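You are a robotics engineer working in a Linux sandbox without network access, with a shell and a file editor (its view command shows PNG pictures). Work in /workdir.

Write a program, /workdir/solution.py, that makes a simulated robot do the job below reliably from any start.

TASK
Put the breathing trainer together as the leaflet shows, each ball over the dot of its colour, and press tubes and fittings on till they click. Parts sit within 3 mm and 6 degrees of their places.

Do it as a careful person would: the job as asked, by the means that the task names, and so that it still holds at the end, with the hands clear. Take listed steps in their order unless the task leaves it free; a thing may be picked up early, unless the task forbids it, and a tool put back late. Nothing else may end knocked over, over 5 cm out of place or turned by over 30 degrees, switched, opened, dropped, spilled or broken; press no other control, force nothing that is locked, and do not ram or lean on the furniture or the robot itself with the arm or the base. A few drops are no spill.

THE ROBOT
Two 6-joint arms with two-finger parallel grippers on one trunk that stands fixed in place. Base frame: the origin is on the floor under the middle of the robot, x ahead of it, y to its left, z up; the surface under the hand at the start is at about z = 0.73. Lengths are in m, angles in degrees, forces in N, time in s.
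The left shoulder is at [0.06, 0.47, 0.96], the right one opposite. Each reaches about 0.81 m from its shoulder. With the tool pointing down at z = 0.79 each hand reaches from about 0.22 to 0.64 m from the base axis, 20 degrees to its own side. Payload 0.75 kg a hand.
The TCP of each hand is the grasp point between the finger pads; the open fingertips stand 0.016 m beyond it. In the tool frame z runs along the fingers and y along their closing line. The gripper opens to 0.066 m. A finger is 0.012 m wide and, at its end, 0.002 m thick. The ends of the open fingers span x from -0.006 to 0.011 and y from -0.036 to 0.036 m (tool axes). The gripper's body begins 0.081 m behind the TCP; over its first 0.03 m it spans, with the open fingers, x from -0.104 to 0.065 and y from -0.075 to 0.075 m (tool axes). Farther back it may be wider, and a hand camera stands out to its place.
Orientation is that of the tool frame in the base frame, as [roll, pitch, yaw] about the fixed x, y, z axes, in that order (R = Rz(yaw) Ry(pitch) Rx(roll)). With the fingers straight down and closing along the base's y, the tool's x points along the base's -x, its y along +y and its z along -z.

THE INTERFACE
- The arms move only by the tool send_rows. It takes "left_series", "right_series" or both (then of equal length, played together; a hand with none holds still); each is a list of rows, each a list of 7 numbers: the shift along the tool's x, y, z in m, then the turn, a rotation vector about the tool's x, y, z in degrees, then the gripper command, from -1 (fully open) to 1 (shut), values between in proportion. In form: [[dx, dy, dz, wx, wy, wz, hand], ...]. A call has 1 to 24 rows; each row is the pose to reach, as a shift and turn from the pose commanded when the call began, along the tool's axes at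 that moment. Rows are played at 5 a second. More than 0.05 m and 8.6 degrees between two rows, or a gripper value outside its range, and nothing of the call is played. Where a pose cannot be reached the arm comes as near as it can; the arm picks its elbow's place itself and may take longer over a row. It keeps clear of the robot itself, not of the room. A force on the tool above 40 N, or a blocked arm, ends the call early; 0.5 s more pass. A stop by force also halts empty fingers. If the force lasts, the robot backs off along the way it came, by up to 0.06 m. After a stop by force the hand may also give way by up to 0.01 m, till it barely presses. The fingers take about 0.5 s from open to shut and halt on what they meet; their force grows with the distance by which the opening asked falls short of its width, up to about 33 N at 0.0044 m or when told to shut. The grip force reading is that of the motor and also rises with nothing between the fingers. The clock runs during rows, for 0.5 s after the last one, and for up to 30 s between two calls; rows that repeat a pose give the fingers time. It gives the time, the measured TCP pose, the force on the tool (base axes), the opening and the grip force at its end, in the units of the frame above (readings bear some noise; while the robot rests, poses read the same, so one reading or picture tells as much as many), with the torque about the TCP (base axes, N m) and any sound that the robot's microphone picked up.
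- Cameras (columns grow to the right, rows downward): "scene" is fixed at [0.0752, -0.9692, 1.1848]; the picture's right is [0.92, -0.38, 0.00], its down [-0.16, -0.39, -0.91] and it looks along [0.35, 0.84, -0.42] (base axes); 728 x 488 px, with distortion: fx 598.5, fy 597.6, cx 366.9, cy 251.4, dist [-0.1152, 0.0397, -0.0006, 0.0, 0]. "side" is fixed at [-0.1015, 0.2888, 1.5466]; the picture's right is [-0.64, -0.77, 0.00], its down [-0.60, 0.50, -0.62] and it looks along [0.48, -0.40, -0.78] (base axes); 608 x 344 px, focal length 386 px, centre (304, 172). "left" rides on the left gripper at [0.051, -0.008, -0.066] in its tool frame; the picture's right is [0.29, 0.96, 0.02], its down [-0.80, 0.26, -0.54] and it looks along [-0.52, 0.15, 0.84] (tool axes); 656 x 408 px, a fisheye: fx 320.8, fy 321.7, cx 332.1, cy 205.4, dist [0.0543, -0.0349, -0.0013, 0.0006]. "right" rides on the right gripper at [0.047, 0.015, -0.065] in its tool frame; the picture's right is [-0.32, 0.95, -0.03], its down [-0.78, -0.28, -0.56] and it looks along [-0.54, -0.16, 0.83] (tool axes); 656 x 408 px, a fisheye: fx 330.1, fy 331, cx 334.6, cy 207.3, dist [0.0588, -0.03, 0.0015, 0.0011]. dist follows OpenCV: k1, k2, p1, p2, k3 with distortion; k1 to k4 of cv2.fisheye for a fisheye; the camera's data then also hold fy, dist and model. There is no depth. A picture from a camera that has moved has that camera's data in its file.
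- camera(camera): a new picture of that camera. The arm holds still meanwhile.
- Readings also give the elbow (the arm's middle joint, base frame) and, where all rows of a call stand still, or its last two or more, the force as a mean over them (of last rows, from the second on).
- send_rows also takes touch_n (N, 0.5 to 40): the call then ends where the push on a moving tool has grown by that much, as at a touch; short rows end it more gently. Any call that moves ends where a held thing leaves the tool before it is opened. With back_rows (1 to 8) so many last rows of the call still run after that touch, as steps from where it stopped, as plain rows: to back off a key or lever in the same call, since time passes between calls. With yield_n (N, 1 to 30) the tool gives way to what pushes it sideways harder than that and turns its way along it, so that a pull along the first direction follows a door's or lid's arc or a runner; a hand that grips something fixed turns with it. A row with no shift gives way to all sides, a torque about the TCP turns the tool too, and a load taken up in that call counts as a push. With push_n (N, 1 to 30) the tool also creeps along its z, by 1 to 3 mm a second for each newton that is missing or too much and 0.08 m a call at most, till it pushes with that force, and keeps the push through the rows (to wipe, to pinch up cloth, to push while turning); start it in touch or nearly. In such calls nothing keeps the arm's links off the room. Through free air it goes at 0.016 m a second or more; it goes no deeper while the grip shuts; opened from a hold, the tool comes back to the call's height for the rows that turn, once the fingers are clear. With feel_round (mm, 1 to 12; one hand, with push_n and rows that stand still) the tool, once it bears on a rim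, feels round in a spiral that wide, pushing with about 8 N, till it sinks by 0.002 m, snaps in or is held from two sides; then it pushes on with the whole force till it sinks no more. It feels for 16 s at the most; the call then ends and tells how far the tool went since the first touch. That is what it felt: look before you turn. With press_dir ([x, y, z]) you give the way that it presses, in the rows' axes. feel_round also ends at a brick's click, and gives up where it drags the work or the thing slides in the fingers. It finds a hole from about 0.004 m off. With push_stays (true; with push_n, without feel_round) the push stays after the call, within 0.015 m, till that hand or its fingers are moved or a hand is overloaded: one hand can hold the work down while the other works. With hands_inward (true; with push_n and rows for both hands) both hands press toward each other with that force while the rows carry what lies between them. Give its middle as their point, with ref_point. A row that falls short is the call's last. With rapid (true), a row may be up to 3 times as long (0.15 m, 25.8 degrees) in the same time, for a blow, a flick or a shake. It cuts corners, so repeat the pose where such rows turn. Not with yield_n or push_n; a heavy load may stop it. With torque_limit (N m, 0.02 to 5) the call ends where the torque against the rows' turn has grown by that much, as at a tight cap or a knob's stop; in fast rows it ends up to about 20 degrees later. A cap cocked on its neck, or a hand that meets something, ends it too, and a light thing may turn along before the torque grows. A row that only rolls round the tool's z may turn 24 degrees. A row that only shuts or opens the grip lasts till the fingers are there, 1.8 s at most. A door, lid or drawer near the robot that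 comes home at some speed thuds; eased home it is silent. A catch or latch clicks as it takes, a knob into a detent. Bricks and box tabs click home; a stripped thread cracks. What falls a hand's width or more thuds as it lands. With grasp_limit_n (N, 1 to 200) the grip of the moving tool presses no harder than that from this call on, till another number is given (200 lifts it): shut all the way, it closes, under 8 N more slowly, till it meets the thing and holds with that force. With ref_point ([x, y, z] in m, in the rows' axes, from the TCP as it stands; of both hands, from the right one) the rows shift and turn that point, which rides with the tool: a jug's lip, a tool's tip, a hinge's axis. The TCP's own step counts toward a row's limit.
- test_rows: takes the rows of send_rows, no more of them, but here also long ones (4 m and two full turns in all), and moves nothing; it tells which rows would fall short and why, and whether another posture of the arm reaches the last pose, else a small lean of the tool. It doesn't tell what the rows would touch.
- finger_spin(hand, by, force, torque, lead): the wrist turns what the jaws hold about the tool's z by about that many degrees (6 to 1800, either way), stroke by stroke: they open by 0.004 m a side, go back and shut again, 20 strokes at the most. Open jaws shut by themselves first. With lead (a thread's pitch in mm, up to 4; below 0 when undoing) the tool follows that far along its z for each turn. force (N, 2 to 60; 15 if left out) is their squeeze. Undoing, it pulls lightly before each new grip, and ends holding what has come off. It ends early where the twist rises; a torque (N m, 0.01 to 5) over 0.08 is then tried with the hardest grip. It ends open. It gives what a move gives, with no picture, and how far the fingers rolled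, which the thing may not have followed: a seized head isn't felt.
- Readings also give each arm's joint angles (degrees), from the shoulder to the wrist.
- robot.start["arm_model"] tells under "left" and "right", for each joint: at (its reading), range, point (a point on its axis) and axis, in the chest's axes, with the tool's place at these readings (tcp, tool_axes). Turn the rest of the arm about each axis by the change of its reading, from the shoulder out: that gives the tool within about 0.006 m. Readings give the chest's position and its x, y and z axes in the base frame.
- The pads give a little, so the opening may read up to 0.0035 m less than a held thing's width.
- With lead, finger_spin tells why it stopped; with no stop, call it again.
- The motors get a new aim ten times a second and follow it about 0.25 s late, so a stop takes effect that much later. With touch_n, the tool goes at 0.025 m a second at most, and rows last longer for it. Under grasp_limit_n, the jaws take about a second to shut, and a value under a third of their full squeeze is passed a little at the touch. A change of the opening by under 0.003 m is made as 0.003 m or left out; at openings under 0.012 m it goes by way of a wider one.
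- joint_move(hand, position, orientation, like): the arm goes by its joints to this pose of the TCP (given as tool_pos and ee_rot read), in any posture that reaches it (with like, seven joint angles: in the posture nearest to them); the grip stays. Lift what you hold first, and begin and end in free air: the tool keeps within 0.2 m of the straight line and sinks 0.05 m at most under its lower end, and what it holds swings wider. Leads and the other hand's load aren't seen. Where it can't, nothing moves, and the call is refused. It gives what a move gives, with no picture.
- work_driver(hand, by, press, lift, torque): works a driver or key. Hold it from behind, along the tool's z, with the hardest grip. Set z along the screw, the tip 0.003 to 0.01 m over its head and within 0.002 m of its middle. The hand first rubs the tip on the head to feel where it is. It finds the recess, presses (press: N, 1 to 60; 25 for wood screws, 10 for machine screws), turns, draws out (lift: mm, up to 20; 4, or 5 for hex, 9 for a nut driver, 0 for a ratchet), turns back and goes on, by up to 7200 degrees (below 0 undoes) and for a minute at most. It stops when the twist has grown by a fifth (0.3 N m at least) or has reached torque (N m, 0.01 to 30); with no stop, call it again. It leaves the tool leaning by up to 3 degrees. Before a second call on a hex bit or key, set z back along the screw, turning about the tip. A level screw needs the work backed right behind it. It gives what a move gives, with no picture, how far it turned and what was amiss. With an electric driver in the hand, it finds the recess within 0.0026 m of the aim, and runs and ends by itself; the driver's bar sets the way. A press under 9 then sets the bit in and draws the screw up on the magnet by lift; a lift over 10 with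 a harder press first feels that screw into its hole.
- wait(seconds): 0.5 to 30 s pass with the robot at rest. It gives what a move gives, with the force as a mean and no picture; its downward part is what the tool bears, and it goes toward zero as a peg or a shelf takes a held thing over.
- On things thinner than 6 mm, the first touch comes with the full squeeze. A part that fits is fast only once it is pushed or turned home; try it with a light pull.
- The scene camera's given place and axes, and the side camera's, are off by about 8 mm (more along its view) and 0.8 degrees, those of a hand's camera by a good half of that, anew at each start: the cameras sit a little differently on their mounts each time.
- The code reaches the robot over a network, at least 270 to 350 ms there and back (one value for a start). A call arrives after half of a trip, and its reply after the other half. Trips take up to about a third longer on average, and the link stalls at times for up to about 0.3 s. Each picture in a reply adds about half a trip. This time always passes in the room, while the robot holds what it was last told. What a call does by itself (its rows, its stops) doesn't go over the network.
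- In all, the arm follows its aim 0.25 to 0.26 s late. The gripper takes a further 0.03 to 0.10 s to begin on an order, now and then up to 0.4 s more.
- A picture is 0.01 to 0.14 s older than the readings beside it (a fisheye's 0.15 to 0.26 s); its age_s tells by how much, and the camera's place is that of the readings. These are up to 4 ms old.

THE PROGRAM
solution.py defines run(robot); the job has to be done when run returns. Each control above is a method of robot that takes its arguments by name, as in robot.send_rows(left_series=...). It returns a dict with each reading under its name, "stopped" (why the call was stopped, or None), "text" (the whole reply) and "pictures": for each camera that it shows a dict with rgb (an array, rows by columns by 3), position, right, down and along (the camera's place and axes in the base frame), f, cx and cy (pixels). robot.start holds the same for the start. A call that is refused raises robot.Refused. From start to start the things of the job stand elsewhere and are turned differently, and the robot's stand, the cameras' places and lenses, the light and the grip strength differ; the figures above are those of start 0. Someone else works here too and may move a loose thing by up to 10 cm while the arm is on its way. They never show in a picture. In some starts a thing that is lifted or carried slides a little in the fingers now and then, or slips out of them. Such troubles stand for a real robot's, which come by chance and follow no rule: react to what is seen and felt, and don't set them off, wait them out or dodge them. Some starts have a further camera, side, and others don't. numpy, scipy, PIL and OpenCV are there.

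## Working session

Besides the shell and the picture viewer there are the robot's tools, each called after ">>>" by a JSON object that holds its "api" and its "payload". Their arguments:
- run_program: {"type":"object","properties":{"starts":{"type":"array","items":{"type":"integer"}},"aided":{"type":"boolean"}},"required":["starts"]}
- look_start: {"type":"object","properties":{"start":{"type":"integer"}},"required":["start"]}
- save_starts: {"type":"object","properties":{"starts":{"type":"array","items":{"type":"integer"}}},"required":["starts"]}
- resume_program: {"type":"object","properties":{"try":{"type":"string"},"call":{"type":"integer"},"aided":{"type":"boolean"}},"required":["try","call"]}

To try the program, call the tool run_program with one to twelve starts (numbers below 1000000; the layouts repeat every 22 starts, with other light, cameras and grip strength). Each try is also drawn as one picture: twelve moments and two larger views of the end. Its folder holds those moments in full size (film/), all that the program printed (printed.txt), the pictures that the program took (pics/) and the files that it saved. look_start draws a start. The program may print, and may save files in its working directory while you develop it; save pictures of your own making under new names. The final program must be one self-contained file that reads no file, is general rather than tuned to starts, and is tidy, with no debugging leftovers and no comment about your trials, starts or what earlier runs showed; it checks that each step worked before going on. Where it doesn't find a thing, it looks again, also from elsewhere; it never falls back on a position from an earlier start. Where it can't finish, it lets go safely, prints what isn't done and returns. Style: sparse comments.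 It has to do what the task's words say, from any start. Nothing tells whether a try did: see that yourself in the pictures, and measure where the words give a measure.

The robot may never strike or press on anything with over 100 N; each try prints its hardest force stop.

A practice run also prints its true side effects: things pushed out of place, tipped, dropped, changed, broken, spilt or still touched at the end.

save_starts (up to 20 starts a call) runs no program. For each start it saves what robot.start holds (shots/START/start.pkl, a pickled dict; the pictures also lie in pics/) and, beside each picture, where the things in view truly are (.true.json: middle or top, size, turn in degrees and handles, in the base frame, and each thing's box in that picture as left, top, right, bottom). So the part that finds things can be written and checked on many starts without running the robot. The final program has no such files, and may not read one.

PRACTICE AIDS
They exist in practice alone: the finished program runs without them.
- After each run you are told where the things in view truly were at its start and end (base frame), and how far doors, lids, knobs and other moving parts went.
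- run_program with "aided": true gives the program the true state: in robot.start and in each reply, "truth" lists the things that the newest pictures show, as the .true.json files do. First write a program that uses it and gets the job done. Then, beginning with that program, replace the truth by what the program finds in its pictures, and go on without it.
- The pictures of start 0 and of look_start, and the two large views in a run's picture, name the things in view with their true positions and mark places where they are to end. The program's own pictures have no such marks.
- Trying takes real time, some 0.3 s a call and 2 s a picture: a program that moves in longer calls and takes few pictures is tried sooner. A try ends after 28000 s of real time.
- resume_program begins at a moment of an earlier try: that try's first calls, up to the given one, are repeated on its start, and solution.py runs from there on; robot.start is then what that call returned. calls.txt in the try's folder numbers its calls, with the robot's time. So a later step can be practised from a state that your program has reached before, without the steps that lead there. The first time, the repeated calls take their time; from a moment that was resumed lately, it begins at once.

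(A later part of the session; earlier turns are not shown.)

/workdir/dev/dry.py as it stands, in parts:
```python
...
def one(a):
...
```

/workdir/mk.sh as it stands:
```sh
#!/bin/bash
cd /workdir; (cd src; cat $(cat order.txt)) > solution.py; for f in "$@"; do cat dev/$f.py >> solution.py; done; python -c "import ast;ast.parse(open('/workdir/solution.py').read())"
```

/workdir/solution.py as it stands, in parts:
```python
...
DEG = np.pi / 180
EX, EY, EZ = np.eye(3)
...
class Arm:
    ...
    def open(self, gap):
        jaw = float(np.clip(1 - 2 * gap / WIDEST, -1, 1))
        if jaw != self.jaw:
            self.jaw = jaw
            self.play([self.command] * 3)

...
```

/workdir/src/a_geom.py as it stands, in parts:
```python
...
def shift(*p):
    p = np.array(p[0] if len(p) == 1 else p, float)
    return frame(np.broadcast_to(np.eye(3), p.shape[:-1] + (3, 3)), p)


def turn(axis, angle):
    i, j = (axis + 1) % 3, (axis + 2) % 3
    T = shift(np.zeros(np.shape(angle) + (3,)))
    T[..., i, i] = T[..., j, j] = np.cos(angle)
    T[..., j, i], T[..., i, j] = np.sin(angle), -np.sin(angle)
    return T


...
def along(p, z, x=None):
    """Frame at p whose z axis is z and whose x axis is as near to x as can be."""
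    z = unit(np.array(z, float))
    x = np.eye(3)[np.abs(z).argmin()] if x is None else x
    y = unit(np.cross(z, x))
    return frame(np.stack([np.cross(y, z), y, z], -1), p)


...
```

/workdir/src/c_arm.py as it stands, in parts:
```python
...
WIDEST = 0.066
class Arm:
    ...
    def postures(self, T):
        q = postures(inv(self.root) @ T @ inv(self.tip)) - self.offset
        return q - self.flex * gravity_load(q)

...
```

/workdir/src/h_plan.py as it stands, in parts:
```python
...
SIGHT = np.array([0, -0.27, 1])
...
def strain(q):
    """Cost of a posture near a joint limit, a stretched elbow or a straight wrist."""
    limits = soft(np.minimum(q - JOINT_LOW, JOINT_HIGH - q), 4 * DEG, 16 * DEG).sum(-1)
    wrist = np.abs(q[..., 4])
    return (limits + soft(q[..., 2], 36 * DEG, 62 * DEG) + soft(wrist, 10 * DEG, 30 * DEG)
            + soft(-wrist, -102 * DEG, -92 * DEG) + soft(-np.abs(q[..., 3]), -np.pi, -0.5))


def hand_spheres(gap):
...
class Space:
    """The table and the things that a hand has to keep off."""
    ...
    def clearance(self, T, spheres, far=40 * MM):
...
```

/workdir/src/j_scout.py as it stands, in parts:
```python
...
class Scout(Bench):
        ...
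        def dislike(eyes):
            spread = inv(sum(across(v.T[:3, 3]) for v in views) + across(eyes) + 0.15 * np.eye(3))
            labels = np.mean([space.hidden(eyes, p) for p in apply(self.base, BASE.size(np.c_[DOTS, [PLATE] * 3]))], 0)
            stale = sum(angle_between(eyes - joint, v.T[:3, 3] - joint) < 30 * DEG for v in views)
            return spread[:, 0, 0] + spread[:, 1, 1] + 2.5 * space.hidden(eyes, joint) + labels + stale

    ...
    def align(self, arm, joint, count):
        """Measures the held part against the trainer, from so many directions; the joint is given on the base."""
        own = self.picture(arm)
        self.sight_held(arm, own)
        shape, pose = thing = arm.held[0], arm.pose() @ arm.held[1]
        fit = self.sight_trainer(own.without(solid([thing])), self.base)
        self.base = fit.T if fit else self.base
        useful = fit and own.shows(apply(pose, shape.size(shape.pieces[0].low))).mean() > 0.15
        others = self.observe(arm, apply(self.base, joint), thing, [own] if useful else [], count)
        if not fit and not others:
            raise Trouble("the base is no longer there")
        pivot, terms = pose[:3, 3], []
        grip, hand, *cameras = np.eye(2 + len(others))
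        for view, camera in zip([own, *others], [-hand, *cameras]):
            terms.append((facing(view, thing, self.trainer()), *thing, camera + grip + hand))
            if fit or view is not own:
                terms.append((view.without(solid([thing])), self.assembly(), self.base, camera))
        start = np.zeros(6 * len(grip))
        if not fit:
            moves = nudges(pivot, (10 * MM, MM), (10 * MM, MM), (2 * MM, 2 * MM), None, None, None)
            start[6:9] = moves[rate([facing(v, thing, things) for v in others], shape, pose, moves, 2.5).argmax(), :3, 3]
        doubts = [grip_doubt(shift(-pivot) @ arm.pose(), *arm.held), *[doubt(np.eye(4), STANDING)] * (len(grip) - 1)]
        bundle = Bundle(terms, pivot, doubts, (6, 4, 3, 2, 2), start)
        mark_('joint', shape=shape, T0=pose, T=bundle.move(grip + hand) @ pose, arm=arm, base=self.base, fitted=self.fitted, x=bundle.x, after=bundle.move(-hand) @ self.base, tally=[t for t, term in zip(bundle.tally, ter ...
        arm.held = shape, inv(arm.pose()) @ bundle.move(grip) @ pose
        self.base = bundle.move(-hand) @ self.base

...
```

```bash
cd /workdir/src; cat k_carry.py l_job.py
```

```text
# ---------------------------------------------------------------- picking up and putting down

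Plan = namedtuple("Plan", "cost arm thing pose grip gap", defaults=[np.inf] + [None] * 5)
SLACK = 7 * MM
GIVE = 1.5 * MM


def width_of(shape):
    return shape.size(HOLDS[shape].width)


def unseen(arm, grip):
    """Cost of a grip that leaves the part's lower end out of the hand's picture."""
    _, y, z = apply(inv(arm.eye) @ inv(grip), np.zeros(3))
    return 1.5 * np.clip((abs(np.arctan2(y, z)) - 24 * DEG) / (10 * DEG), 0, 1)


class Carrier(Scout):
    def options(self, arm, thing):
        """The ways in which an arm can pick a thing up, the cheapest first."""
        shape, pose = thing
        upright, space, plans = pose[2, 2] > 0.7, self.space(), []
        G, dislike = grips(shape, upright)
        flipped = pose @ shift(0, 0, shape.size(shape.height)) @ turn(0, np.pi)
        for end in [pose, flipped] if shape is TUBE and not upright else [pose]:
            T = end @ G
            lean = (angle_between(T[..., :3, 2], -EZ) / (50 * DEG)) ** 2 + (T[..., 2, 1] / 0.35) ** 2
            for S in self.shunned:
                lean += 1.5 * np.exp(-np.square((T - S) * [1.2, 1.2, 1.2, 40]).sum((-1, -2)))
            gaps = np.minimum(width_of(shape) + np.array([16, 9]) * MM, WIDEST)
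            cost = np.full((*lean.shape, 2), np.inf)
            for n, gap in enumerate(gaps):
                cost[lean < 4, n] = lean[lean < 4] + 0.5 * n + space.descent(arm, raised(T[lean < 4], GIVE), hand_spheres(gap))[0]
            for k, row in enumerate(cost + dislike[:, None, None]):
                for j in np.argsort(row.min(1))[:1 if len(likenesses(shape)) > 2 else 6]:
                    if np.isfinite(row[j].min()):
                        plans.append(Plan(row[j].min(), arm, thing, end, G[k, j], gaps[row[j].argmin()]))
        return sorted(plans, key=lambda plan: plan.cost)

    def placing(self, arm, shape, grip, goal, but=None):
        """The cheapest of the like poses in which the part can be set down: cost, the part's pose and the posture."""
        poses = goal @ likenesses(shape)
        T = poses @ grip
        cost, q = self.space(but=but).descent(arm, T, hand_spheres(width_of(shape) + SLACK - 2 * MM))
        cost += 0.3 * (angle_between(T[:, :3, 2], -EZ) / (60 * DEG)) ** 2 + 0.03 * np.nan_to_num(np.abs(q[:, 5]))
        k = cost.argmin()
        return cost[k], poses[k], q[k]

    def choose(self, things, goal):
        """The cheapest plan to bring one of these things to the goal."""
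        best = Plan()
        for plan in sorted((p for arm in self.arms for t in things for p in self.options(arm, t)), key=lambda p: p.cost):
            (shape, pose), cost = plan.thing, plan.cost + unseen(plan.arm, plan.grip)
            if cost < best.cost:
                cost += self.placing(plan.arm, shape, plan.grip, goal, pose)[0]
                best = plan._replace(cost=cost) if cost < best.cost else best
        return best

    def vantage(self, arm, hand, point):
        """The pose above a grip from which the camera has a point best in view."""
        moves = nudges(np.zeros(3), (60 * MM, 15 * MM), (60 * MM, 15 * MM), (15 * MM, 15 * MM), None, None, None)
        T = moves @ raised(hand, LIFTS[-1])
        cost = (angle_between(apply(inv(T @ arm.eye), point[None])[:, 0], SIGHT) / (14 * DEG)) ** 2
        cost += np.square(moves[:, :3, 3] / (45 * MM)).sum(1)
        cost += np.minimum(self.space().descent(arm, T, hand_spheres(WIDEST), np.array([-12, 0]) * MM)[0], 1000)
        return T[cost.argmin()] if cost.min() < 1000 else raised(hand, LIFTS[-1])

    def pick(self, plan):
        _, arm, thing, pose, grip, gap = plan
        shape = thing[0]
        self.park(self.other(arm))
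        self.shunned.append(pose @ grip)
        q = self.space().descent(arm, raised(pose @ grip, GIVE), hand_spheres(gap))[1]
        self.travel(arm, arm.solve(self.vantage(arm, pose @ grip, shape.middle(pose)), q))
        arm.open(WIDEST)
        pose = self.sight_part(self.picture(arm), shape, pose)
        arm.open(gap)
        self.travel(arm, arm.solve(raised(pose @ grip, 32 * MM)))
        pose = self.sight_part(self.picture(arm), shape, pose)
        arm.lower(raised(pose @ grip, 16 * MM), 1.5 * MM)
        for _ in range(2):
            arm.glide(pose @ grip, free=False, touch_n=9)
            miss = (arm.pose() - pose @ grip)[:3, 3]
            if not 2.2 * MM < norm(miss) < 5 * MM:
                break
        mark_('down', T=pose @ grip, arm=arm)
        if norm(miss) > 5 * MM:
            raise Trouble("something is in the way of the fingers")
        held = centred(shape, inv(arm.pose()) @ pose, grip)
        arm.open(0)
        mark_('shut', arm=arm)
        if not 0.55 * width_of(shape) < arm.gap < width_of(shape) + 3 * MM:
            arm.open(gap)
            raise Trouble("the grip missed")
        arm.held, self.handled = (shape, held), True
        self.loose = [t for t in self.loose if t is not thing]
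        self.shunned.pop()
        arm.rise(40 * MM)
        self.sight_held(arm, self.picture(arm))

    def set_down(self, arm, pose, q):
        shape = arm.held[0]
        self.travel(arm, arm.solve(raised(pose @ inv(arm.held[1]), 35 * MM), q))
        self.sight_held(arm, self.picture(arm))
        arm.glide(raised(pose @ inv(arm.held[1]), 12 * MM))
        arm.glide(raised(pose @ inv(arm.held[1]), -2 * MM), free=False, touch_n=9)
        arm.release(2 * SLACK)
        arm.rise(LIFTS[-1])
        return shape, pose

    def off_table(self, P):
        """How far points lie outside the part of the table that is known to be there."""
        things = self.fixtures[:-1] + self.loose + self.trainer()
        hull = ConvexHull(np.concatenate([apply(T, shape.size(shape.corners))[:, :2] for shape, T in things])).equations
        return (P[..., :2] @ hull[:, :2].T + hull[:, 2]).max(-1)

    def free_spots(self, radius):
        """Level spots on the boards and the table with that much room round them."""
        P = np.stack(np.meshgrid(np.arange(0.27, 0.56, 0.02), np.arange(-0.46, 0.34, 0.02), [0, BASE.size(6)]), -1).reshape(-1, 3)
        P = P[self.off_table(P) < -radius] + self.table * EZ
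        disc = np.array([(r * np.cos(t), r * np.sin(t), 0, 0) for r in np.linspace(0, radius, 5) for t in np.arange(0, 6.2, 0.3)])
        room = self.space().clearance(shift(P[:, None] + disc[:, :3] + 8 * MM * EZ), np.zeros((1, 4)))
        return P[(np.abs(room - 8 * MM) < 1.5 * MM).all(1)]

    def put_aside(self, arm, goal):
        """Sets the held part down so that a new grip can best bring it to the goal."""
        shape, grip = arm.held[0], inv(arm.held[1])
        rests = [(np.eye(4), 0.3)]
        if shape in (TUBE, NECK, MOUTHPIECE):
            rests += [(lying(shape, 0), 0)]
        choices = []
        for rest, cost in rests:
            spots = self.free_spots(norm(apply(rest, shape.size(shape.corners))[:, :2], axis=1).max() + 3 * MM)
            spots = sorted(spots, key=lambda p: abs(norm((p - arm.shoulder[:3, 3])[:2]) - 0.42))[:9:4]
            yaws = [0] if rest[2, 2] > 0.7 and len(likenesses(shape)) > 2 else range(0, 360, 30)
            for spot, yaw in itertools.product(spots, yaws):
                more, pose, q = self.placing(arm, shape, grip, shift(spot) @ turn(2, yaw * DEG) @ rest)
                choices.append((cost + more, pose, q))
        best = np.inf, None
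        for cost, pose, q in sorted(choices, key=lambda c: c[0])[:24]:
            if cost < best[0]:
                cost += min(self.choose([(shape, pose)], goal).cost, 20)
                best = (cost, pose, q) if cost < best[0] else best
        mark_('aside', cost=best[0])
        if best[1] is None:
            raise Trouble("there is no place to put the part down")
        self.park(self.other(arm))
        self.loose.append(self.set_down(arm, *best[1:]))

    def fetch(self, shape, goal):
        """Gets a part into a hand that can bring it to the goal, by way of a new grip if need be; gives that arm."""
        for limit in (3.5, 5, np.inf):
            things = [t for t in self.loose if t[0] is shape]
            if not things:
                raise Trouble("the part is not in sight")
            plan = self.choose(things, goal)
            mark_('choose', cost=plan.cost)
            if plan.cost < limit:
                self.pick(plan)
                return plan.arm
            plan = min((p for arm in self.arms for t in things for p in self.options(arm, t)), key=lambda p: p.cost, default=None)
            if not plan:
                break
            self.pick(plan)
            self.put_aside(plan.arm, goal)
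        raise Trouble("no hand can get at the part")

    def awkward(self, T):
        """How hard it would be to build the trainer with its base at these poses."""
        left, right = (arm.shoulder[:2, 3] for arm in self.arms)
        collars = apply(T, BASE.size(np.c_[COLLARS, [0] * 3]))[..., :2]
        fittings = apply(T, BASE.size([(*SPIGOT_AT, 0), (0, POST_AT[1], 0)]))[..., :2]
        far = np.maximum(norm(collars - left, axis=-1).max(-1), norm(fittings - right, axis=-1).max(-1))
        near = np.minimum(collars[..., 0].min(-1), fittings[..., 0].min(-1))
        return ((np.maximum(far - 0.57, 0) / 0.06) ** 2 + (np.maximum(0.29 - near, 0) / 0.04) ** 2
                + (np.maximum(np.abs(wrap(yaw_of(T) - 40 * DEG)) - 20 * DEG, 0) / (30 * DEG)) ** 2)

    def base_spots(self):
        """Free places for the base and their costs, the best first."""
        x, y, yaw = (a.ravel() for a in np.meshgrid(np.arange(0.28, 0.52, 0.01), np.arange(-0.26, 0.1, 0.01), np.arange(-70, 151, 10) * DEG))
        T = shift(np.c_[x, y, np.full(len(x), self.table)]) @ turn(2, yaw)
        cost = self.awkward(T) + soft(-self.off_table(apply(T, BASE.size(BASE.pieces[0].low[::4]))).max(1), -10 * MM, 0)
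        ok = np.isfinite(cost)
        spheres = part_spheres(Shape(BASE.pieces[:1]), np.eye(4))
        cost[ok] += soft(Space(0, self.fixtures + self.loose).clearance(T[ok], spheres), 6 * MM, 25 * MM)
        order = np.argsort(cost)[:np.isfinite(cost).sum()]
        keep = np.unique(np.r_[np.arange(40), np.geomspace(40, 3000, 80)].astype(int))
        return T[order[keep[keep < len(order)]]], cost[order[keep[keep < len(order)]]]

    def shift_base(self):
        """Carries the base by its post to where both hands can work on it, unless it is well enough where it is."""
        spots, costs = self.base_spots()
        best = self.awkward(self.base) - 0.7, None, None
        for plan in (p for arm in self.arms for p in self.options(arm, (BASE, self.base)) if len(spots)):
            space = Space(self.table, self.fixtures + self.loose)
            total = plan.cost + costs + space.descent(plan.arm, spots @ plan.grip, hand_spheres(plan.gap))[0]
            if total.min() < best[0]:
                best = total.min(), plan, spots[total.argmin()]
        _, plan, spot = best
        mark_('shift', now=self.awkward(self.base), then=best[0], T0=self.base, T=spot)
        if plan:
            self.pick(plan)
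            try:
                self.set_down(plan.arm, spot, space.descent(plan.arm, spot @ plan.grip, hand_spheres(plan.gap))[1])
            finally:
                self.base = self.on_table(plan.arm.pose() @ inv(plan.grip))
                self.put_down_here(plan.arm)
            self.find_base(plan.arm)
        self.settled = self.awkward(self.base)

    def put_down_here(self, arm):
        if arm.held:
            lowest = apply(arm.pose(), part_spheres(*arm.held)[:, :3])[:, 2].min()
            arm.glide(raised(arm.pose(), self.table - lowest), free=False, touch_n=9)
            arm.release(2 * SLACK)
            arm.rise(LIFTS[-1])


def centred(shape, held, grip):
    """The part's pose in the hand once the closing fingers have centred and squared it."""
    depth = HOLDS[shape].depth * MM
    at = apply(held @ grip, -depth * EZ)
    return shift(at * [1, 0, 1]) @ turn(1, to_twist(held @ grip)[4]) @ shift(0, 0, depth) @ inv(grip)


# ---------------------------------------------------------------- the job

# A part's place on the base, how far above it the part first meets the trainer, and whether it has to click.
Step = namedtuple("Step", "name shape home entry clicks")

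# Where to try a part, along and across the arm's reach; a hand that bears down slides outward.
PECKS = np.array([(-0.5, 0), (-1.8, 0), (-0.8, 2), (-0.8, -2), (1.5, 0), (-3.2, 1.5), (-3.2, -1.5)]) * MM


def leaflet(colours):
    def step(name, shape, at, z, entry, clicks=True):
        return Step(name, shape, shift(BASE.size([*at, z])), BASE.size(entry), clicks)

    return [*[step(f"seat for the {name} ball", SEAT, at, 18, 8, False) for name, at in zip(colours, COLLARS)],
            *[step(f"tube for the {name} ball", TUBE, at, 18, 22) for name, at in zip(colours, COLLARS)],
            *[step(f"{name} ball", BALLS[name], at, 37.7, 79, False) for name, at in zip(colours, COLLARS)],
            step("head", HEAD, (-1.2, 20), 110, 9), step("filter", FILTER, SPIGOT_AT, 26, 9),
            step("neck", NECK, SPIGOT_AT, 52.8, 11.3), step("mouthpiece", MOUTHPIECE, SPIGOT_AT, 111.8, 10)]


def last_held(step):
    """Where on the base the hand lets go of the part: a ball at the top of its tube."""
    return raised(step.home, step.entry * isinstance(step.shape, Ball))


class Job(Carrier):
    def approach(self, arm, step, joint):
        """Brings the held part over its place; gives the pose on the base in which it is to go there."""
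        for _ in range(3):
            held = arm.held[1]
            cost, pose, q = self.placing(arm, step.shape, inv(held), self.base @ last_held(step))
            if not np.isfinite(cost):
                self.put_aside(arm, self.base @ last_held(step))
                raise Trouble("the place is out of reach with this grip")
            goal = inv(self.base) @ pose
            self.park(self.other(arm))
            self.travel(arm, arm.solve(raised(pose @ inv(held), joint[2] - last_held(step)[2, 3] + 40 * MM), q))
            self.align(arm, joint, 1)
            if norm(to_twist(arm.held[1] @ inv(held))[3:]) < 6 * DEG or isinstance(step.shape, Ball):
                break
        return goal

    def insert(self, arm, step):
        """Puts the held part in its place, presses it home if it has to click, and lets go."""
        joint, clicks = raised(step.home, step.entry)[:3, 3], self.clicks()
        goal = self.approach(arm, step, joint)
        gap = arm.gap

        def hand(height, offset=(0, 0)):
            T = raised(self.base @ goal @ inv(arm.held[1]), height)
            return shift(arm.outward(T[:3, 3], *offset)) @ T

        if isinstance(step.shape, Ball):
            arm.lower(hand(14 * MM), 3 * MM)
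            self.align(arm, joint, 1)
            arm.lower(hand(0), 1.5 * MM)
        else:
            arm.lower(hand(step.entry + 9 * MM), 3 * MM)
            for k, offset in enumerate(PECKS):
                self.align(arm, joint, 3 if k == 1 else 2)
                arm.lower(hand(step.entry + 2.5 * MM, offset), 0.8 * MM)
                mark_('peck', k=k, shape=step.shape, home=step.home, T=hand(0, offset), arm=arm)
                if arm.sink(hand(0, offset), arm.held[1][:3, 3]) < min(6 * MM, step.entry - 3.5 * MM) or self.clicks() > clicks:
                    break
                mark_('stuck', k=k, shape=step.shape, home=step.home, T=hand(0, offset), arm=arm)
                arm.rise(step.entry + 10 * MM - (arm.pose() - hand(0))[2, 3])
                if k == len(PECKS) - 1 or arm.gap < gap - 1.3 * MM:
                    self.put_aside(arm, self.base @ goal)
                    raise Trouble("the part does not go on")
            mark_('sunk', k=k, shape=step.shape, home=step.home, T=hand(0, offset), arm=arm)
            for k in range(3 * step.clicks):
                if k:
                    self.align(arm, joint, 2)
                    arm.glide(hand(0), speed=0.015, free=False)
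                    arm.sway(hand(0), arm.held[1][:3, 3], 1.5 * MM, 5)
                if self.clicks() > clicks or arm.press(arm.held[1][:3, 3]):
                    break
        mark_('let', k=0, shape=step.shape, home=step.home, T=hand(0), arm=arm)
        arm.release(SLACK)
        arm.rise(LIFTS[-1])

    def thumb(self, step):
        """Presses a part that stands in its place home from above, with the fingers shut; true if it clicked."""
        shape = step.shape
        top = self.base @ raised(step.home, shape.size(shape.height) - 22 * MM * (shape is TUBE))
        T = top @ turn(2, np.arange(0, 360, 15) * DEG)[:, None] @ turn(1, np.pi + np.arange(-40, 41, 10) * DEG)
        choices = []
        for arm in self.arms:
            cost, q = self.space().descent(arm, T, hand_spheres(0))
            cost += (angle_between(T[..., :3, 2], -EZ) / (20 * DEG)) ** 2
            best = np.unravel_index(cost.argmin(), cost.shape)
            choices.append((cost[best], arm, inv(self.base) @ T[best], q[best]))
        cost, arm, hand, q = min(choices, key=lambda c: c[0])
        if not np.isfinite(cost):
            raise Trouble("no hand can press the part home")
        self.fitted.append((shape, raised(step.home, MM)))
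        try:
            self.park(self.other(arm))
            self.travel(arm, arm.solve(raised(self.base @ hand, LIFTS[-1]), q))
            arm.open(WIDEST)
            fit = self.sight_trainer(self.picture(arm), self.base)
        finally:
            self.fitted.pop()
        self.base = fit.T if fit else self.base
        arm.open(0)
        arm.lower(raised(self.base @ hand, 30 * MM), 1.5 * MM)
        met = 3 * MM < arm.sink(raised(self.base @ hand, -10 * MM), np.zeros(3), radii=()) < 20 * MM
        clicked = met and arm.press(np.zeros(3))
        mark_('let', k=9, shape=step.shape, home=step.home, T=self.base @ hand, arm=arm)
        arm.rise(LIFTS[-1])
        return clicked

    def holder(self):
        return next((arm for arm in self.arms if arm.held), None)

    def back_off(self):
        for arm in self.arms * 2:
            if self.space().clearance(arm.pose(), hand_spheres(arm.gap)) < 25 * MM:
                arm.rise(45 * MM)

    def search(self, step, attempt, point):
        """Looks the table over anew, and closely round a point; true if the part turns out to stand in its place."""
        arm = self.arms[step.shape in STOCK["right"]]
        views = self.overview(arm, 0.01 * min(attempt, 4))
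        views += self.look_round(arm, np.r_[point[:2], self.table], 0.28, self.dice.normal((0.2, 0), 0.3, (2, 2)))
        if step.shape not in self.take_stock(views, STOCK[arm.side], AREAS[arm.side]):
            return False
        if self.handled and self.at_home(arm, step.shape, step.home):
            return True
        other = self.other(arm)
        self.take_stock(views + self.overview(other, 0.01 * min(attempt, 4)), [step.shape], TABLE)
        return False

    def regain(self, step, attempt):
        """Gets its bearings after something went wrong; true if the part turns out to stand in its place."""
        arm = self.holder() or min(self.arms, key=lambda a: a.pose()[2, 3])
        point = arm.pose()[:3, 3]
        self.back_off()
        self.find_base(self.other(arm) if arm.held else arm)
        if not arm.held and self.search(step, attempt, point):
            return True
        astray = self.awkward(self.base) > self.settled + 2 and self.unfitted(HEAD)
        if arm.held and (astray or attempt % 3 == 0):
            self.put_aside(arm, self.base @ last_held(step))
        if astray:
            self.shift_base()
        return False

    def fit(self, step):
        problem, clicks, self.handled = None, self.clicks(), False
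        for attempt in range(8):
            try:
                mark_('attempt', job=self, name=step.name, attempt=attempt, problem=problem)
                if step.clicks and self.clicks() > clicks:
                    if self.holder():
                        self.holder().release(SLACK)
                    return self.back_off()
                if not attempt or not self.regain(step, attempt):
                    arm = self.holder() or self.fetch(step.shape, self.base @ last_held(step))
                    self.insert(arm, step)
                    if not step.clicks and not self.at_home(arm, step.shape, step.home):
                        raise Trouble("it does not show in its place")
                if not step.clicks or self.clicks() > clicks or self.thumb(step):
                    return
                raise Trouble("it does not click")
            except (Trouble, self.robot.Refused) as error:
                problem = error
        raise Trouble(problem)

    def prepare(self):
        """Surveys the table and brings the base within reach; gives the colours of its dots."""
        for attempt in range(4):
            try:
                colours = self.survey(0.03 * bool(attempt))
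                mark_('survey', job=self)
                self.shift_base()
                return colours
            except (Trouble, self.robot.Refused) as error:
                problem = error
                mark_('note', text=str(error))
                self.let_go()
        raise Trouble(problem)

    def let_go(self):
        """Sets down whatever a hand still holds and lifts the hands off the table."""
        for arm in self.arms:
            with contextlib.suppress(Trouble, self.robot.Refused):
                if arm.held and arm.held[0] is not BASE:
                    self.put_aside(arm, self.base)
            with contextlib.suppress(Trouble, self.robot.Refused):
                self.put_down_here(arm)
                self.back_off()


def run(robot):
    job = Job(robot)
    steps = leaflet(COLOURS)
    try:
        steps = leaflet(job.prepare())
        for step in steps:
            job.fit(step)
            job.fitted.append((step.shape, step.home))
        print("The trainer is put together.")
    except Trouble as problem:
        print(f"Not fitted: {', '.join(step.name for step in steps[len(job.fitted):])} ({problem}).")
        job.let_go()
    for arm in job.arms:
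        with contextlib.suppress(Trouble, robot.Refused):
            job.park(arm)
```

```bash
cd /workdir/dev; cat dry.py log.py rep.py rs.py
```

```text
exec(open("core.py").read())
import lay,traceback
from multiprocessing import Pool
M=[]
def mark_(n,**k): M.append((n,k))
def name_of(shape): return next(k for k,v in [*globals().items(),*BALLS.items()] if v is shape)
class Fake:
    class Refused(Exception): pass
    def __init__(s,n): s.start=pickle.load(open('/workdir/shots/%d/start.pkl'%n,'rb')); s.r=dict(s.start); s.n=0
def play(a,commands,**k):
    a.command=commands[-1]; a.q=a.command+a.lag(a.command,a.heading); a.gap=(1-a.jaw)/2*WIDEST
    if a.jaw>.99: a.gap=a.want
    return True
Arm.play=play; Arm.learn=lambda *a:None
def swing(a,q): a.q=q; a.command=q-a.lag(q,a.heading); a.robot.n+=1
Arm.swing=swing
def press(a,p): a.clicks+=1; return True
Arm.press=press
class V:
    def __init__(s,a): s.T=a.pose()@a.eye
def align(s,arm,joint,count):
    if count>1 and s.parked(s.other(arm)):
        s.post_observer(arm,apply(s.base,joint),[V(arm)])
        if s.parked(s.other(arm)): mark_('note',text='NOWATCH')
Job.picture=lambda s,a:V(a); Job.sight_part=lambda s,v,shape,T:T; Job.align=align; Job.sight_held=lambda *a:None; Job.find_base=lambda *a:None; Job.at_home=lambda *a:True
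def regain(*a): raise KeyError
Job.regain=regain
_pick=Job.pick
def pick(s,plan): plan.arm.want=width_of(plan.thing[0])-.002; mark_('pick',plan=plan); _pick(s,plan)
Job.pick=pick
def world(job,n,seed):
    tr=lay.truth(n); b=[t for t in tr if 'base' in t['name']][0]; Shape.scale=b['size'][0]/.18; job.table=b['foot_top_z'][0]; rng=np.random.default_rng(seed*100+n)
    job.base=shift(*b['centre'][:2],job.table)@turn(2,b['yaw']*DEG); job.fixtures=[]
    for sh,nm in zip(BOARDS,('white tube board','grey fittings board')):
        job.fixtures+=[(sh,shift(*t['centre'][:2],job.table)@turn(2,(t['yaw']+90)*DEG)) for t in tr if t['name']==nm][:1]
    job.fixtures.append((LEAFLET,shift(b['centre'][0]+.19,b['centre'][1]-.06,job.table)@turn(2,-np.pi/2)@turn(0,60*DEG)@shift(0,.1485,0)))
    for t in tr:
        if t['name'] in KINDS:
            sh=KINDS[t['name']]; R=turn(2,(t['yaw']+rng.uniform(0,360)*(t['tilt']>45))*DEG)@(lying(sh,0) if t['tilt']>45 and not isinstance(sh,Ball) else np.eye(4))
            job.loose.append((sh,shift(t['centre']-sh.middle(R))@R))
def one(a):
    n,seed=a; M.clear(); job=Job(Fake(n)); t0=time.time(); out='%2d '%n
    try:
        out+='v%d '%sum(len(job.overview(a,0)) for a in job.arms); world(job,n,seed)
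        job.shift_base()
        sh=[k for m,k in M if m=='shift']; out+='>'.join('%.1f'%k['now'] for k in sh)+' (%.2f %.2f %d) '%(*job.base[:2,3],yaw_of(job.base)/DEG)
        for step in leaflet(COLOURS):
            M.clear(); out+=' '+name_of(step.shape)[0]
            if any(t[0] is step.shape for t in job.loose):
                try: job.fit(step)
                except KeyError: out+='FAIL(%s)'%M[-1][1]['problem']; job.arms[0].held=job.arms[1].held=None
                for m,k in M:
                    if m=='choose': out+='%.1f'%k['cost']
                    if m=='aside': out+='[A%.1f]'%k['cost']
                    if m=='note': out+=k['text']
                    if m=='pick' and step.shape in(TUBE,NECK,MOUTHPIECE): p=k['plan']; out+='%s%d'%(p.arm.side[0],np.round(angle_between(p.grip[:3,2],-EZ)/DEG/10))
            job.fitted.append((step.shape,step.home))
    except Trouble as e: out+='TROUBLE %s %s'%(e,[f.name for f in traceback.extract_tb(e.__traceback__)][1:])
    return out+' n%d t%d'%(job.robot.n,time.time()-t0)
if __name__=='__main__':
    for r in Pool(2).imap(one,[(n,int(sys.argv[1])) for n in (map(int,sys.argv[2:]) if sys.argv[2:] else range(22))]): print(r)

import os as _os, pickle as _pk, time as _time, traceback as _tb
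np.set_printoptions(precision=2, suppress=True, linewidth=200)
LOG = []; STATE = globals().get("STATE", {}); _LAST = [0]
def name_of(shape):
    return next((k for k, v in [*globals().items(), *BALLS.items(), ('B0', BOARDS[0]), ('B1', BOARDS[1]), ('U0', UNSEEN[0][0]), ('U1', UNSEEN[1][0])] if v is shape), None)
def shape_of(n): return {'B0': BOARDS[0], 'B1': BOARDS[1], 'U0': UNSEEN[0][0], 'U1': UNSEEN[1][0], **BALLS, **globals()}[n]
class Logged:
    def __init__(s, r): s._r = r; s.start = dict(r.start, **STATE.get("start", {})); s.Refused = r.Refused; LOG.append(dict(n='start', kw={}, r=dict(s.start))); s.truth = r.start.get('truth')
    def __getattr__(s, n):
        def call(**kw):
            if len(LOG) > 3200: raise KeyError('too long')
            try: r = getattr(s._r, n)(**kw)
            except s.Refused as e:
                LOG.append(dict(n=n, kw=kw, refused=str(e))); raise
            LOG.append(dict(n=n, kw=kw, r=dict(r)))
            if r.get('pictures'):
                _os.makedirs('mine', exist_ok=True); LOG[-1]['r']['pictures'] = {}; _LAST[0] = len(LOG) - 1
                for k, p in r['pictures'].items():
                    f = 'mine/%04d_%s.png' % (len(LOG) - 1, k); cv2.imwrite(f, np.ascontiguousarray(p['rgb'][..., ::-1])); LOG[-1]['r']['pictures'][k] = dict(p, rgb=f)
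            if r.get('truth'): s.truth = r['truth']
            return r
        return call
_vi = View.__init__
def _vinit(s, *a): _vi(s, *a); s.index = _LAST[0]
View.__init__ = _vinit
_names = lambda things: [(name_of(s), T) for s, T in things]
_ARM = ('eye', 'offset', 'flex', 'root', 'tip', 'heading', 'friction', 'doubt', 'jaw', 'command', 'clicks')
def mark_(n, **kw):
    if 'shape' in kw: kw['shape'] = name_of(kw['shape'])
    for k in ('loose', 'fitted'):
        if k in kw: kw[k] = _names(kw[k])
    if 'arm' in kw:
        a = kw.pop('arm'); kw.update(side=a.side, pose=a.pose(), gap=a.gap, cal={k: a.__dict__[k] for k in _ARM[:5]}, command=a.command.copy(), q=a.q.copy(), held=a.held and a.held[1], force=a.force)
    if 'job' in kw:
        j = kw.pop('job'); kw.update(table=j.table, base=j.base, things={k: _names(j.__dict__[k]) for k in ('fixtures', 'loose', 'fitted')},
            arms=[copy.deepcopy(dict({k: a.__dict__[k] for k in _ARM}, held=a.held and _names([a.held])[0])) for a in j.arms])
    if kw.get('problem') is not None:
        kw['where'] = [f.name for f in _tb.extract_tb(kw['problem'].__traceback__)][1:]; kw['problem'] = str(kw['problem'])
    LOG.append(dict(n='mark', what=n, scale=Shape.scale, **kw))
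    if n == 'attempt':
        dump()
        if STATE.get('name') == kw['name'] and kw['attempt'] < STATE['attempt']: raise Trouble('resumed')
def dump(): _pk.dump(LOG, open('log.pkl', 'wb'))
if STATE:
    def _survey(j):
        Shape.scale, j.table, j.base = STATE['scale'], STATE['table'], STATE['base']
        for k in ('fixtures', 'loose'): j.__dict__[k] = [(shape_of(s), T) for s, T in STATE['things'][k]]
        for a, d in zip(j.arms, STATE['arms']): a.__dict__.update(d); a.held = a.held and (shape_of(a.held[0]), a.held[1])
        j.settled = j.awkward(j.base); return list(COLOURS)
    Job.prepare = _survey; _fit = Job.fit
    def _fit2(j, step):
        k = len(j.fitted) - len(STATE['things']['fitted'])
        if 0 <= k < STATE.get('count', 99): _fit(j, step)
    Job.fit = _fit2
_run = run
def run(robot):
    try: _run(Logged(robot))
    except Exception: _tb.print_exc(limit=-3)
    dump()
# python rep.py RUN [kinds|all|brief] [lo hi]
from core import *
np.set_printoptions(precision=1)
def tw(A,B,sh): return '%s %s'%((sh.middle(A)-sh.middle(B))*1000,to_twist(A@inv(B))[3:]/DEG)
def mm(p): return '(%s)'%','.join('%.0f'%(1000*a) for a in p)
def pose(n,T): return '%s%s t%d y%d'%(n,mm(shape_of(n).middle(T)),angle_between(T[:3,2],EZ)/DEG,(yaw_of(T) if T[2,2]>.7 else np.arctan2(T[1,2],T[0,2]))/DEG)
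L=readlog(sys.argv[1]); want=sys.argv[2].split(',') if len(sys.argv)>2 and sys.argv[2]!='all' else None; lo,hi=map(int,sys.argv[3:5]) if len(sys.argv)>4 else (0,1e9)
known=[]
for i,e in enumerate(L):
    tr=e.get('r',{}).get('truth'); out=[]
    for t in [t for t in tr or [] if 'tilt' in t]:
        if not any(o['name']==t['name'] and norm(np.subtract(o['centre'],t['centre']))<.003 and abs(o['tilt']-t['tilt'])<4 for o in known):
            out.append('%s%s t%d y%d'%(t['name'].split()[-1] if 'ball' not in t['name'][1:] else t['name'].split()[0],mm(t['centre']),t['tilt'],t['yaw'])); known.append(t)
    if not lo<=i<=hi: continue
    if out and want and 'truth' in want: print(i,'  TRUTH',e['n'],' '.join(out))
    if want and 'calls' in want and e['n']!='mark' and 'r' in e and 't' in e['r']:
        s=e['kw'].get('hand') or ('left' if 'left_series' in e['kw'] else 'right' if 'right_series' in e['kw'] else None)
        if s: print(i,'  ',e['n'],s[0],mm(e['r'][s+'_tool_pos']),'gap %.1f'%(e['r'][s+'_finger_gap']*1000),np.array(e['r'][s+'_ft_force']),e['r'].get('heard') or '')
    if 'refused' in e: print(i,'REFUSED',e['refused'][:150])
    if e.get('r',{}).get('stopped'): print(i,'STOPPED',e['r']['stopped'][:90])
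    if e.get('r',{}).get('heard') and 'snap' not in str(e['r']['heard']): print(i,'HEARD',e['r']['heard'])
    if e['n']!='mark': continue
    w=e['what']; Shape.scale=e.get('scale',1)
    if want and w not in want and 'marks' not in want and not (w=='attempt' and e['attempt']) and w!='note': continue
    if w in('sight','base','held','home'): print(i,w,e['side'][0],e['shape'],'%.2f'%e['score'],e.get('seen',''),tw(e['T'],e['T0'],shape_of(e['shape'])),pose(e['shape'],e['T']) if w=='sight' else '')
    elif w=='joint': print(i,w,e['side'][0],e['shape'],tw(e['T'],e['T0'],shape_of(e['shape'])),' '.join('%d/%d'%tuple(t) for t in e['tally']))
    elif w=='down': print(i,w,(e['pose']-e['T'])[:3,3]*1000,'lean %d'%(angle_between(e['pose'][:3,2],-EZ)/DEG))
    elif w=='shut': print(i,w,'%.1f'%(e['gap']*1000))
    elif w in('peck','stuck','sunk','let'): print(i,w,e['k'],e['shape'],(e['pose']-e['T'])[:3,3]*1000,'lean %d'%(angle_between(e['pose'][:3,2],-EZ)/DEG))
    elif w=='force': print(i,w,e['F'],e['force'],e['off']*1000,e['clicks'])
    elif w=='attempt': print(i,w,e['name'],e['attempt'],e['problem'],e.get('where',''))
    elif w=='stock': print(i,w,'; '.join(pose(*t) for t in e['loose']))
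    elif w=='survey': print(i,w,pose('BASE',e['base']),'table %.4f scale %.3f'%(e['table'],e['scale']))
    elif w=='shift': print(i,w,'%.1f %.1f'%(e['now'],e['then']),e['T'] is not None and pose('BASE',e['T']))
    elif w=='note': print(i,w,e['text'])
    elif w in('choose','aside'): print(i,w,'%.1f'%e['cost'])
from core import *
import base64
L=readlog(sys.argv[1]); i=int(sys.argv[2]); m=dict(L[i]); assert 'things' in m
if len(sys.argv)>3: m['count']=int(sys.argv[3])
s=L[0]['r']; m['start']=dict(arm_model=s['arm_model'],pictures={k:dict(p,rgb=None) for k,p in s['pictures'].items()}); m['start']['chest position']=s['chest position']
print(L[0]['run'],'call',sum(e['n']!='mark' and 'refused' not in e for e in L[1:i]))
open('/workdir/dev/state.py','w').write('\nimport base64, pickle\nSTATE = pickle.loads(base64.b64decode(%r))\n'%base64.b64encode(pickle.dumps(m)))
```

```bash
cd /workdir/dev; export OMP_NUM_THREADS=1; timeout 550 python dry.py 0 2>&1 | tail -30
```

```text
 0 v9 27.4 (0.33 -0.16 20)  S0.4NOWATCH S0.7NOWATCH S1.6 T1.3l6 T1.6l6 T2.1l4 r0.2 y0.2 g1.6 H0.0 F0.1NOWATCH N3.7r10[A1.4]1.2r6 M1.8r7 n90 t14
 1 v9 0.7 (0.42 -0.03 19)  S0.8NOWATCH S0.7 S0.7 T1.2l6 T2.3l6 T4.1l9[A1.3]1.3l6 r0.5 y0.4 g0.8 H0.2 F0.1NOWATCH N1.6r4 M1.8r7 n87 t14
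 2 v9 3.4 (0.36 -0.07 30)  S0.5NOWATCH S0.6NOWATCH S0.6 T1.2l6 T2.5l6 T3.0l6 r0.3 y0.5 g0.5 H0.0 F0.1NOWATCH N1.3r8 M1.6r7 n83 t9
 3 v9 16.9 (0.41 -0.08 59)  S1.0NOWATCH S0.8 S0.7 T0.6l3 T1.2l6 T5.8l9[A1.2]1.2l6 r1.0 y0.5 g0.6 H0.0 F0.1NOWATCH N2.1r7 M3.0r6 n94 t15
 4 v9 1.5 (0.39 -0.02 30)  S0.4NOWATCH S0.3NOWATCH S0.3 T1.2l6 T1.3l6 T1.2l6 r0.3 y0.2 g0.4 H0.2 F0.1NOWATCH N1.5r8 M1.4r6 n81 t7
 5 v9 1.8 (0.34 -0.07 60)  S0.6 S0.3NOWATCH S0.3NOWATCH T1.2l6 T1.2l6 T1.2l6 r0.4 y0.2 g0.2 H0.0NOWATCH F0.1NOWATCH N3.3r6 M1.4r6 n85 t8
 6 v9 15.1 (0.36 -0.06 40)  S0.7 S0.4NOWATCH S0.4NOWATCH T1.4l4 T1.6l7 T4.0l8[A1.1]0.3l1 r0.4 y0.5 g0.3 H0.5 F0.1NOWATCH N1.3r8 M2.8r7 n91 t9
 7 v9 14.4 (0.31 -0.06 80)  S0.3NOWATCH S0.2 S0.6 T0.3r2NOWATCH T2.0l6 T1.9l5 r0.3 y0.3 g0.1 H0.0 F0.2 N4.5r9[A1.2]1.1r6 M3.2r6 n97 t11
 8 v9 10.6 (0.32 -0.08 30)  S0.7NOWATCH S0.4NOWATCH S0.4 T0.3l2 T1.3l6 T1.4l7 r0.3 y0.2 g0.5 H0.0 F0.1NOWATCH N1.2r6 M4.1r11[A2.2]1.7r7 n92 t13
 9 v9 0.1 (0.40 -0.03 35)  S0.6NOWATCH S0.4NOWATCH S0.4 T1.2l6 T1.5l7 T2.1l6 r0.4 y0.4 g0.3 H0.1 F0.1NOWATCH N1.5r7 M4.2r10[A1.9]1.6r7 n83 t14
10 v9 22.1 (0.36 -0.02 69)  S0.3NOWATCH S0.2NOWATCH S0.1NOWATCH T1.2l6 T1.4l4 T1.7l7 r0.4 y0.2 g0.0 H0.1 F0.1 N1.5r7 M2.0r5 n84 t7
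11 v9 12.3 (0.41 -0.11 30)  S0.7NOWATCH S1.0 S1.2 T1.2l6 T1.5l6 T2.1l5 r1.0 y0.1 g1.0 H0.0 F0.1NOWATCH N1.2r6 M1.6r7 n86 t8
12 v9 27.6 (0.32 -0.15 20)  S0.4NOWATCH S1.1NOWATCH S1.2 T0.4r2NOWATCH T1.2r6 T3.4l7 r0.5 y0.9 g0.5 H0.0 F0.1NOWATCH N1.5r5 M1.9r6 n85 t9
13 v9 24.4 (0.34 -0.08 40)  S0.7NOWATCH S0.5NOWATCH S0.7 T1.2r7 T1.4l4 T1.9l7 r0.4 y0.4 g0.5 H0.0 F0.1NOWATCH N1.5r5 M1.7r7 n88 t8
14 v9 16.6 (0.39 -0.03 40)  S0.5NOWATCH S0.3 S0.3 T1.2l7 T1.4l4 T1.9l7 r0.5 y0.3 g0.3 H0.1 F0.1NOWATCH N1.1r6 MFAIL(there is no place to put the part down)infr10[Ainf] n87 t7
15 v9 1.4 (0.37 -0.04 30)  S0.5 S0.3NOWATCH S0.3 T1.2l6 T1.2l6 T2.5l7 r0.4 y0.2 g0.5 H0.1 F0.1NOWATCH N1.1r6 M2.0r5 n84 t8
16 v9 21.2 (0.38 -0.00 69)  S0.3NOWATCH S0.2NOWATCH S0.1NOWATCH T1.2l6 T1.6l7 T2.5l7 r0.3 y0.2 g0.1 H0.7 F0.1 N1.5r7 M1.7r6 n85 t7
17 v9 9.9 (0.40 -0.01 30)  S0.4NOWATCH S0.3NOWATCH S0.3 T1.2l6 T1.4l4 T1.9l6 r0.2 y0.3 g0.2 H0.3 F0.1 N1.3r7 M1.6r7 n91 t9
18 v9 16.8 (0.39 -0.01 59)  S0.4NOWATCH S0.3 S0.2NOWATCH T1.2l6 T1.3l6 T1.4l4 r0.4 y0.2 g0.2 H0.1 F0.1NOWATCH N1.4r6 M1.8r6 n91 t8
19 v9 3.8 (0.36 -0.06 30)  S0.7NOWATCH S0.4NOWATCH S0.5 T0.3l2 T0.3l2 T1.2l6 r0.5 y0.2 g0.3 H0.0 F0.1NOWATCH N2.2r9 M1.9r7 n83 t9
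20 v9 29.4 (0.35 -0.02 20)  S0.4 S0.3 S0.4 T1.2l6 T1.5l7 T1.2l6 r0.2 y0.2 g0.2 H0.1 F0.1NOWATCH N1.4r5 M3.0r5 n89 t8
21 v9 3.6 (0.44 -0.03 39)  S0.8 S0.7 S0.7 T1.2l6 T1.3l6 T3.6l9[A1.3]1.2l6 r0.4 y0.4 g0.4 H0.2 F0.1NOWATCH N1.2r7 M1.8r7 n95 t12
```

```bash
cd /workdir; cat > dev/lint.py <<'E'
import symtable,builtins,sys,ast,re
src=open('/workdir/solution.py').read()
top=symtable.symtable(src,'s','exec'); G={s.get_name() for s in top.get_symbols() if s.is_assigned() or s.is_imported() or s.is_namespace()}|set(dir(builtins))
used=set()
def walk(t):
    for s in t.get_symbols():
        n=s.get_name()
        if s.is_referenced() and (s.is_global() or t is top):
            used.add(n)
            if n not in G and n!='mark_': print('UNDEFINED',t.get_name(),n)
        if str(t.get_type())=='function' and s.is_local() and not s.is_referenced() and n not in('_','self','.0') and not any(n in c.get_identifiers() for c in t.get_children()): print('unused local',t.get_name(),n)
    for c in t.get_children(): walk(c)
walk(top)
print('unused globals',G-used-set(dir(builtins)))
T=ast.parse(src); attrs=[n for n in ast.walk(T) if isinstance(n,ast.Attribute)]
load={n.attr for n in attrs if isinstance(n.ctx,ast.Load)}; defs={f.name for c in ast.walk(T) if isinstance(c,ast.ClassDef) for f in c.body if isinstance(f,ast.FunctionDef)}|{n.attr for n in attrs if isinstance(n.ctx,ast.Store)}
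print('unused attrs',defs-load)
print('unknown attrs',{n.attr for n in attrs if isinstance(n.value,ast.Name) and n.value.id in('self','arm','job','other','view','fit','plan','step','space','shape')}-defs)
E
sed -i 's/facing(v, thing, things) for v in others/facing(v, thing, self.trainer()) for v in others/' src/j_scout.py; ./mk.sh; python dev/lint.py; diff <(grep -A22 'def post_observer' src_old4/j_scout.py) <(grep -A22 'def post_observer' src/j_scout.py); diff src_old4/h_plan.py src/h_plan.py
```

```text
unused local ramp command
unused local flanks j
unused local distance P
unused local finger_hulls gap
unused local finger_hulls side
unused local scan layer
unused local lines eye
unused local adjust places
unused local colour_at P
unused local colour_order views
unused local refine spread
unused local refine reaches
unused local refine about
unused local hand_spheres gap
unused local hand_spheres ys
unused local route dice
unused local space but
unused local look_round point
unused local look_round distance
unused local facing thing
unused local facing distance
unused local take_stock screens
unused local find_base area
unused local fetch shape
unused globals {'run', 'DOT', 'EY', 'LABEL', '_'}
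unused attrs set()
unknown attrs {'entry', 'CORNERS', 'grip', 'home', 'name', 'cost', 'STEPS', 'thing', 'shape', '_replace'}
13a14
> SIGHT = np.array([0, -0.27, 1])
85c86
<         sight = along(arm.eye[:3, 3], arm.eye[:3, :3] @ [0, -0.27, 1], EX)
---
>         sight = along(arm.eye[:3, 3], arm.eye[:3, :3] @ SIGHT, EX)
```

```bash
cd /workdir/dev; export OMP_NUM_THREADS=1; cat > /workdir/tmp/d1.py <<'E'
import sys; sys.argv=['x']; src=open('dry.py').read().replace("if __name__=='__main__':","if 0:"); exec(src)
vp=Space.viewpoint
def viewpoint(self, arm, point, distance, dislike):
    q=vp(self,arm,point,distance,dislike)
    if abs(distance-.21)<1e-6:
        round_, lean = (a.ravel() for a in np.meshgrid(np.arange(0, 360, 20) * DEG, np.arange(3, 65, 10) * DEG))
        eyes = shift(point) @ turn(2, round_) @ turn(1, np.pi + lean) @ shift(0, 0, -distance)
        sight = along(arm.eye[:3, 3], arm.eye[:3, :3] @ SIGHT, EX)
        T = eyes[:, None] @ turn(2, np.arange(0, 360, 20) * DEG) @ inv(sight)
        Q = arm.postures(T); ok=np.isfinite(strain(Q)).any(-1); c=self.clearance(T[ok], hand_spheres(WIDEST))
        print(arm.side,q is None,ok.sum(),(c>.02).sum(),np.isfinite(dislike(eyes[:,:3,3])).sum(), c.max())
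    return q
Space.viewpoint=viewpoint
print(one((5,0)))
E
python /workdir/tmp/d1.py
```

```text
Traceback (most recent call last):
  File "/workdir/tmp/d1.py", line 1, in <module>
    import sys; sys.argv=['x']; src=open('dry.py').read().replace("if __name__=='__main__':","if 0:"); exec(src)
                                                                                                       ~~~~^^^^^
  File "<string>", line 2, in <module>
ModuleNotFoundError: No module named 'lay'
```

```bash
cd /workdir/dev; export OMP_NUM_THREADS=1; PYTHONPATH=. python /workdir/tmp/d1.py
```

```text
Traceback (most recent call last):
  File "/workdir/tmp/d1.py", line 1, in <module>
    import sys; sys.argv=['x']; src=open('dry.py').read().replace("if __name__=='__main__':","if 0:"); exec(src)
                                                                                                       ~~~~^^^^^
  File "<string>", line 1, in <module>
  File "<string>", line 3, in <module>
  File "/workdir/src/a_geom.py", line 7, in <module>
    import cv2
ModuleNotFoundError: No module named 'cv2'
```

```bash
cd /workdir/dev; export OMP_NUM_THREADS=1; cp /workdir/tmp/d1.py d1.py; python d1.py
```

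```text
right False 1519 3 126 0.02351230083570663
right True 1404 0 126 0.014482625461215703
right True 1289 0 126 0.01682263428925968
right False 1504 174 126 0.04
right False 1394 215 126 0.04
right False 1279 316 126 0.04
left True 839 0 126 0.01947227876383272
left True 677 0 126 0.016892234584703833
left False 673 46 126 0.03361885733985576
left False 646 11 126 0.03937188219114278
 5 v9 1.8 (0.34 -0.07 60)  S0.6 S0.3NOWATCH S0.3NOWATCH T1.2l6 T1.2l6 T1.2l6 r0.4 y0.2 g0.2 H0.0NOWATCH F0.1NOWATCH N3.3r6 M1.4r6 n85 t9
```

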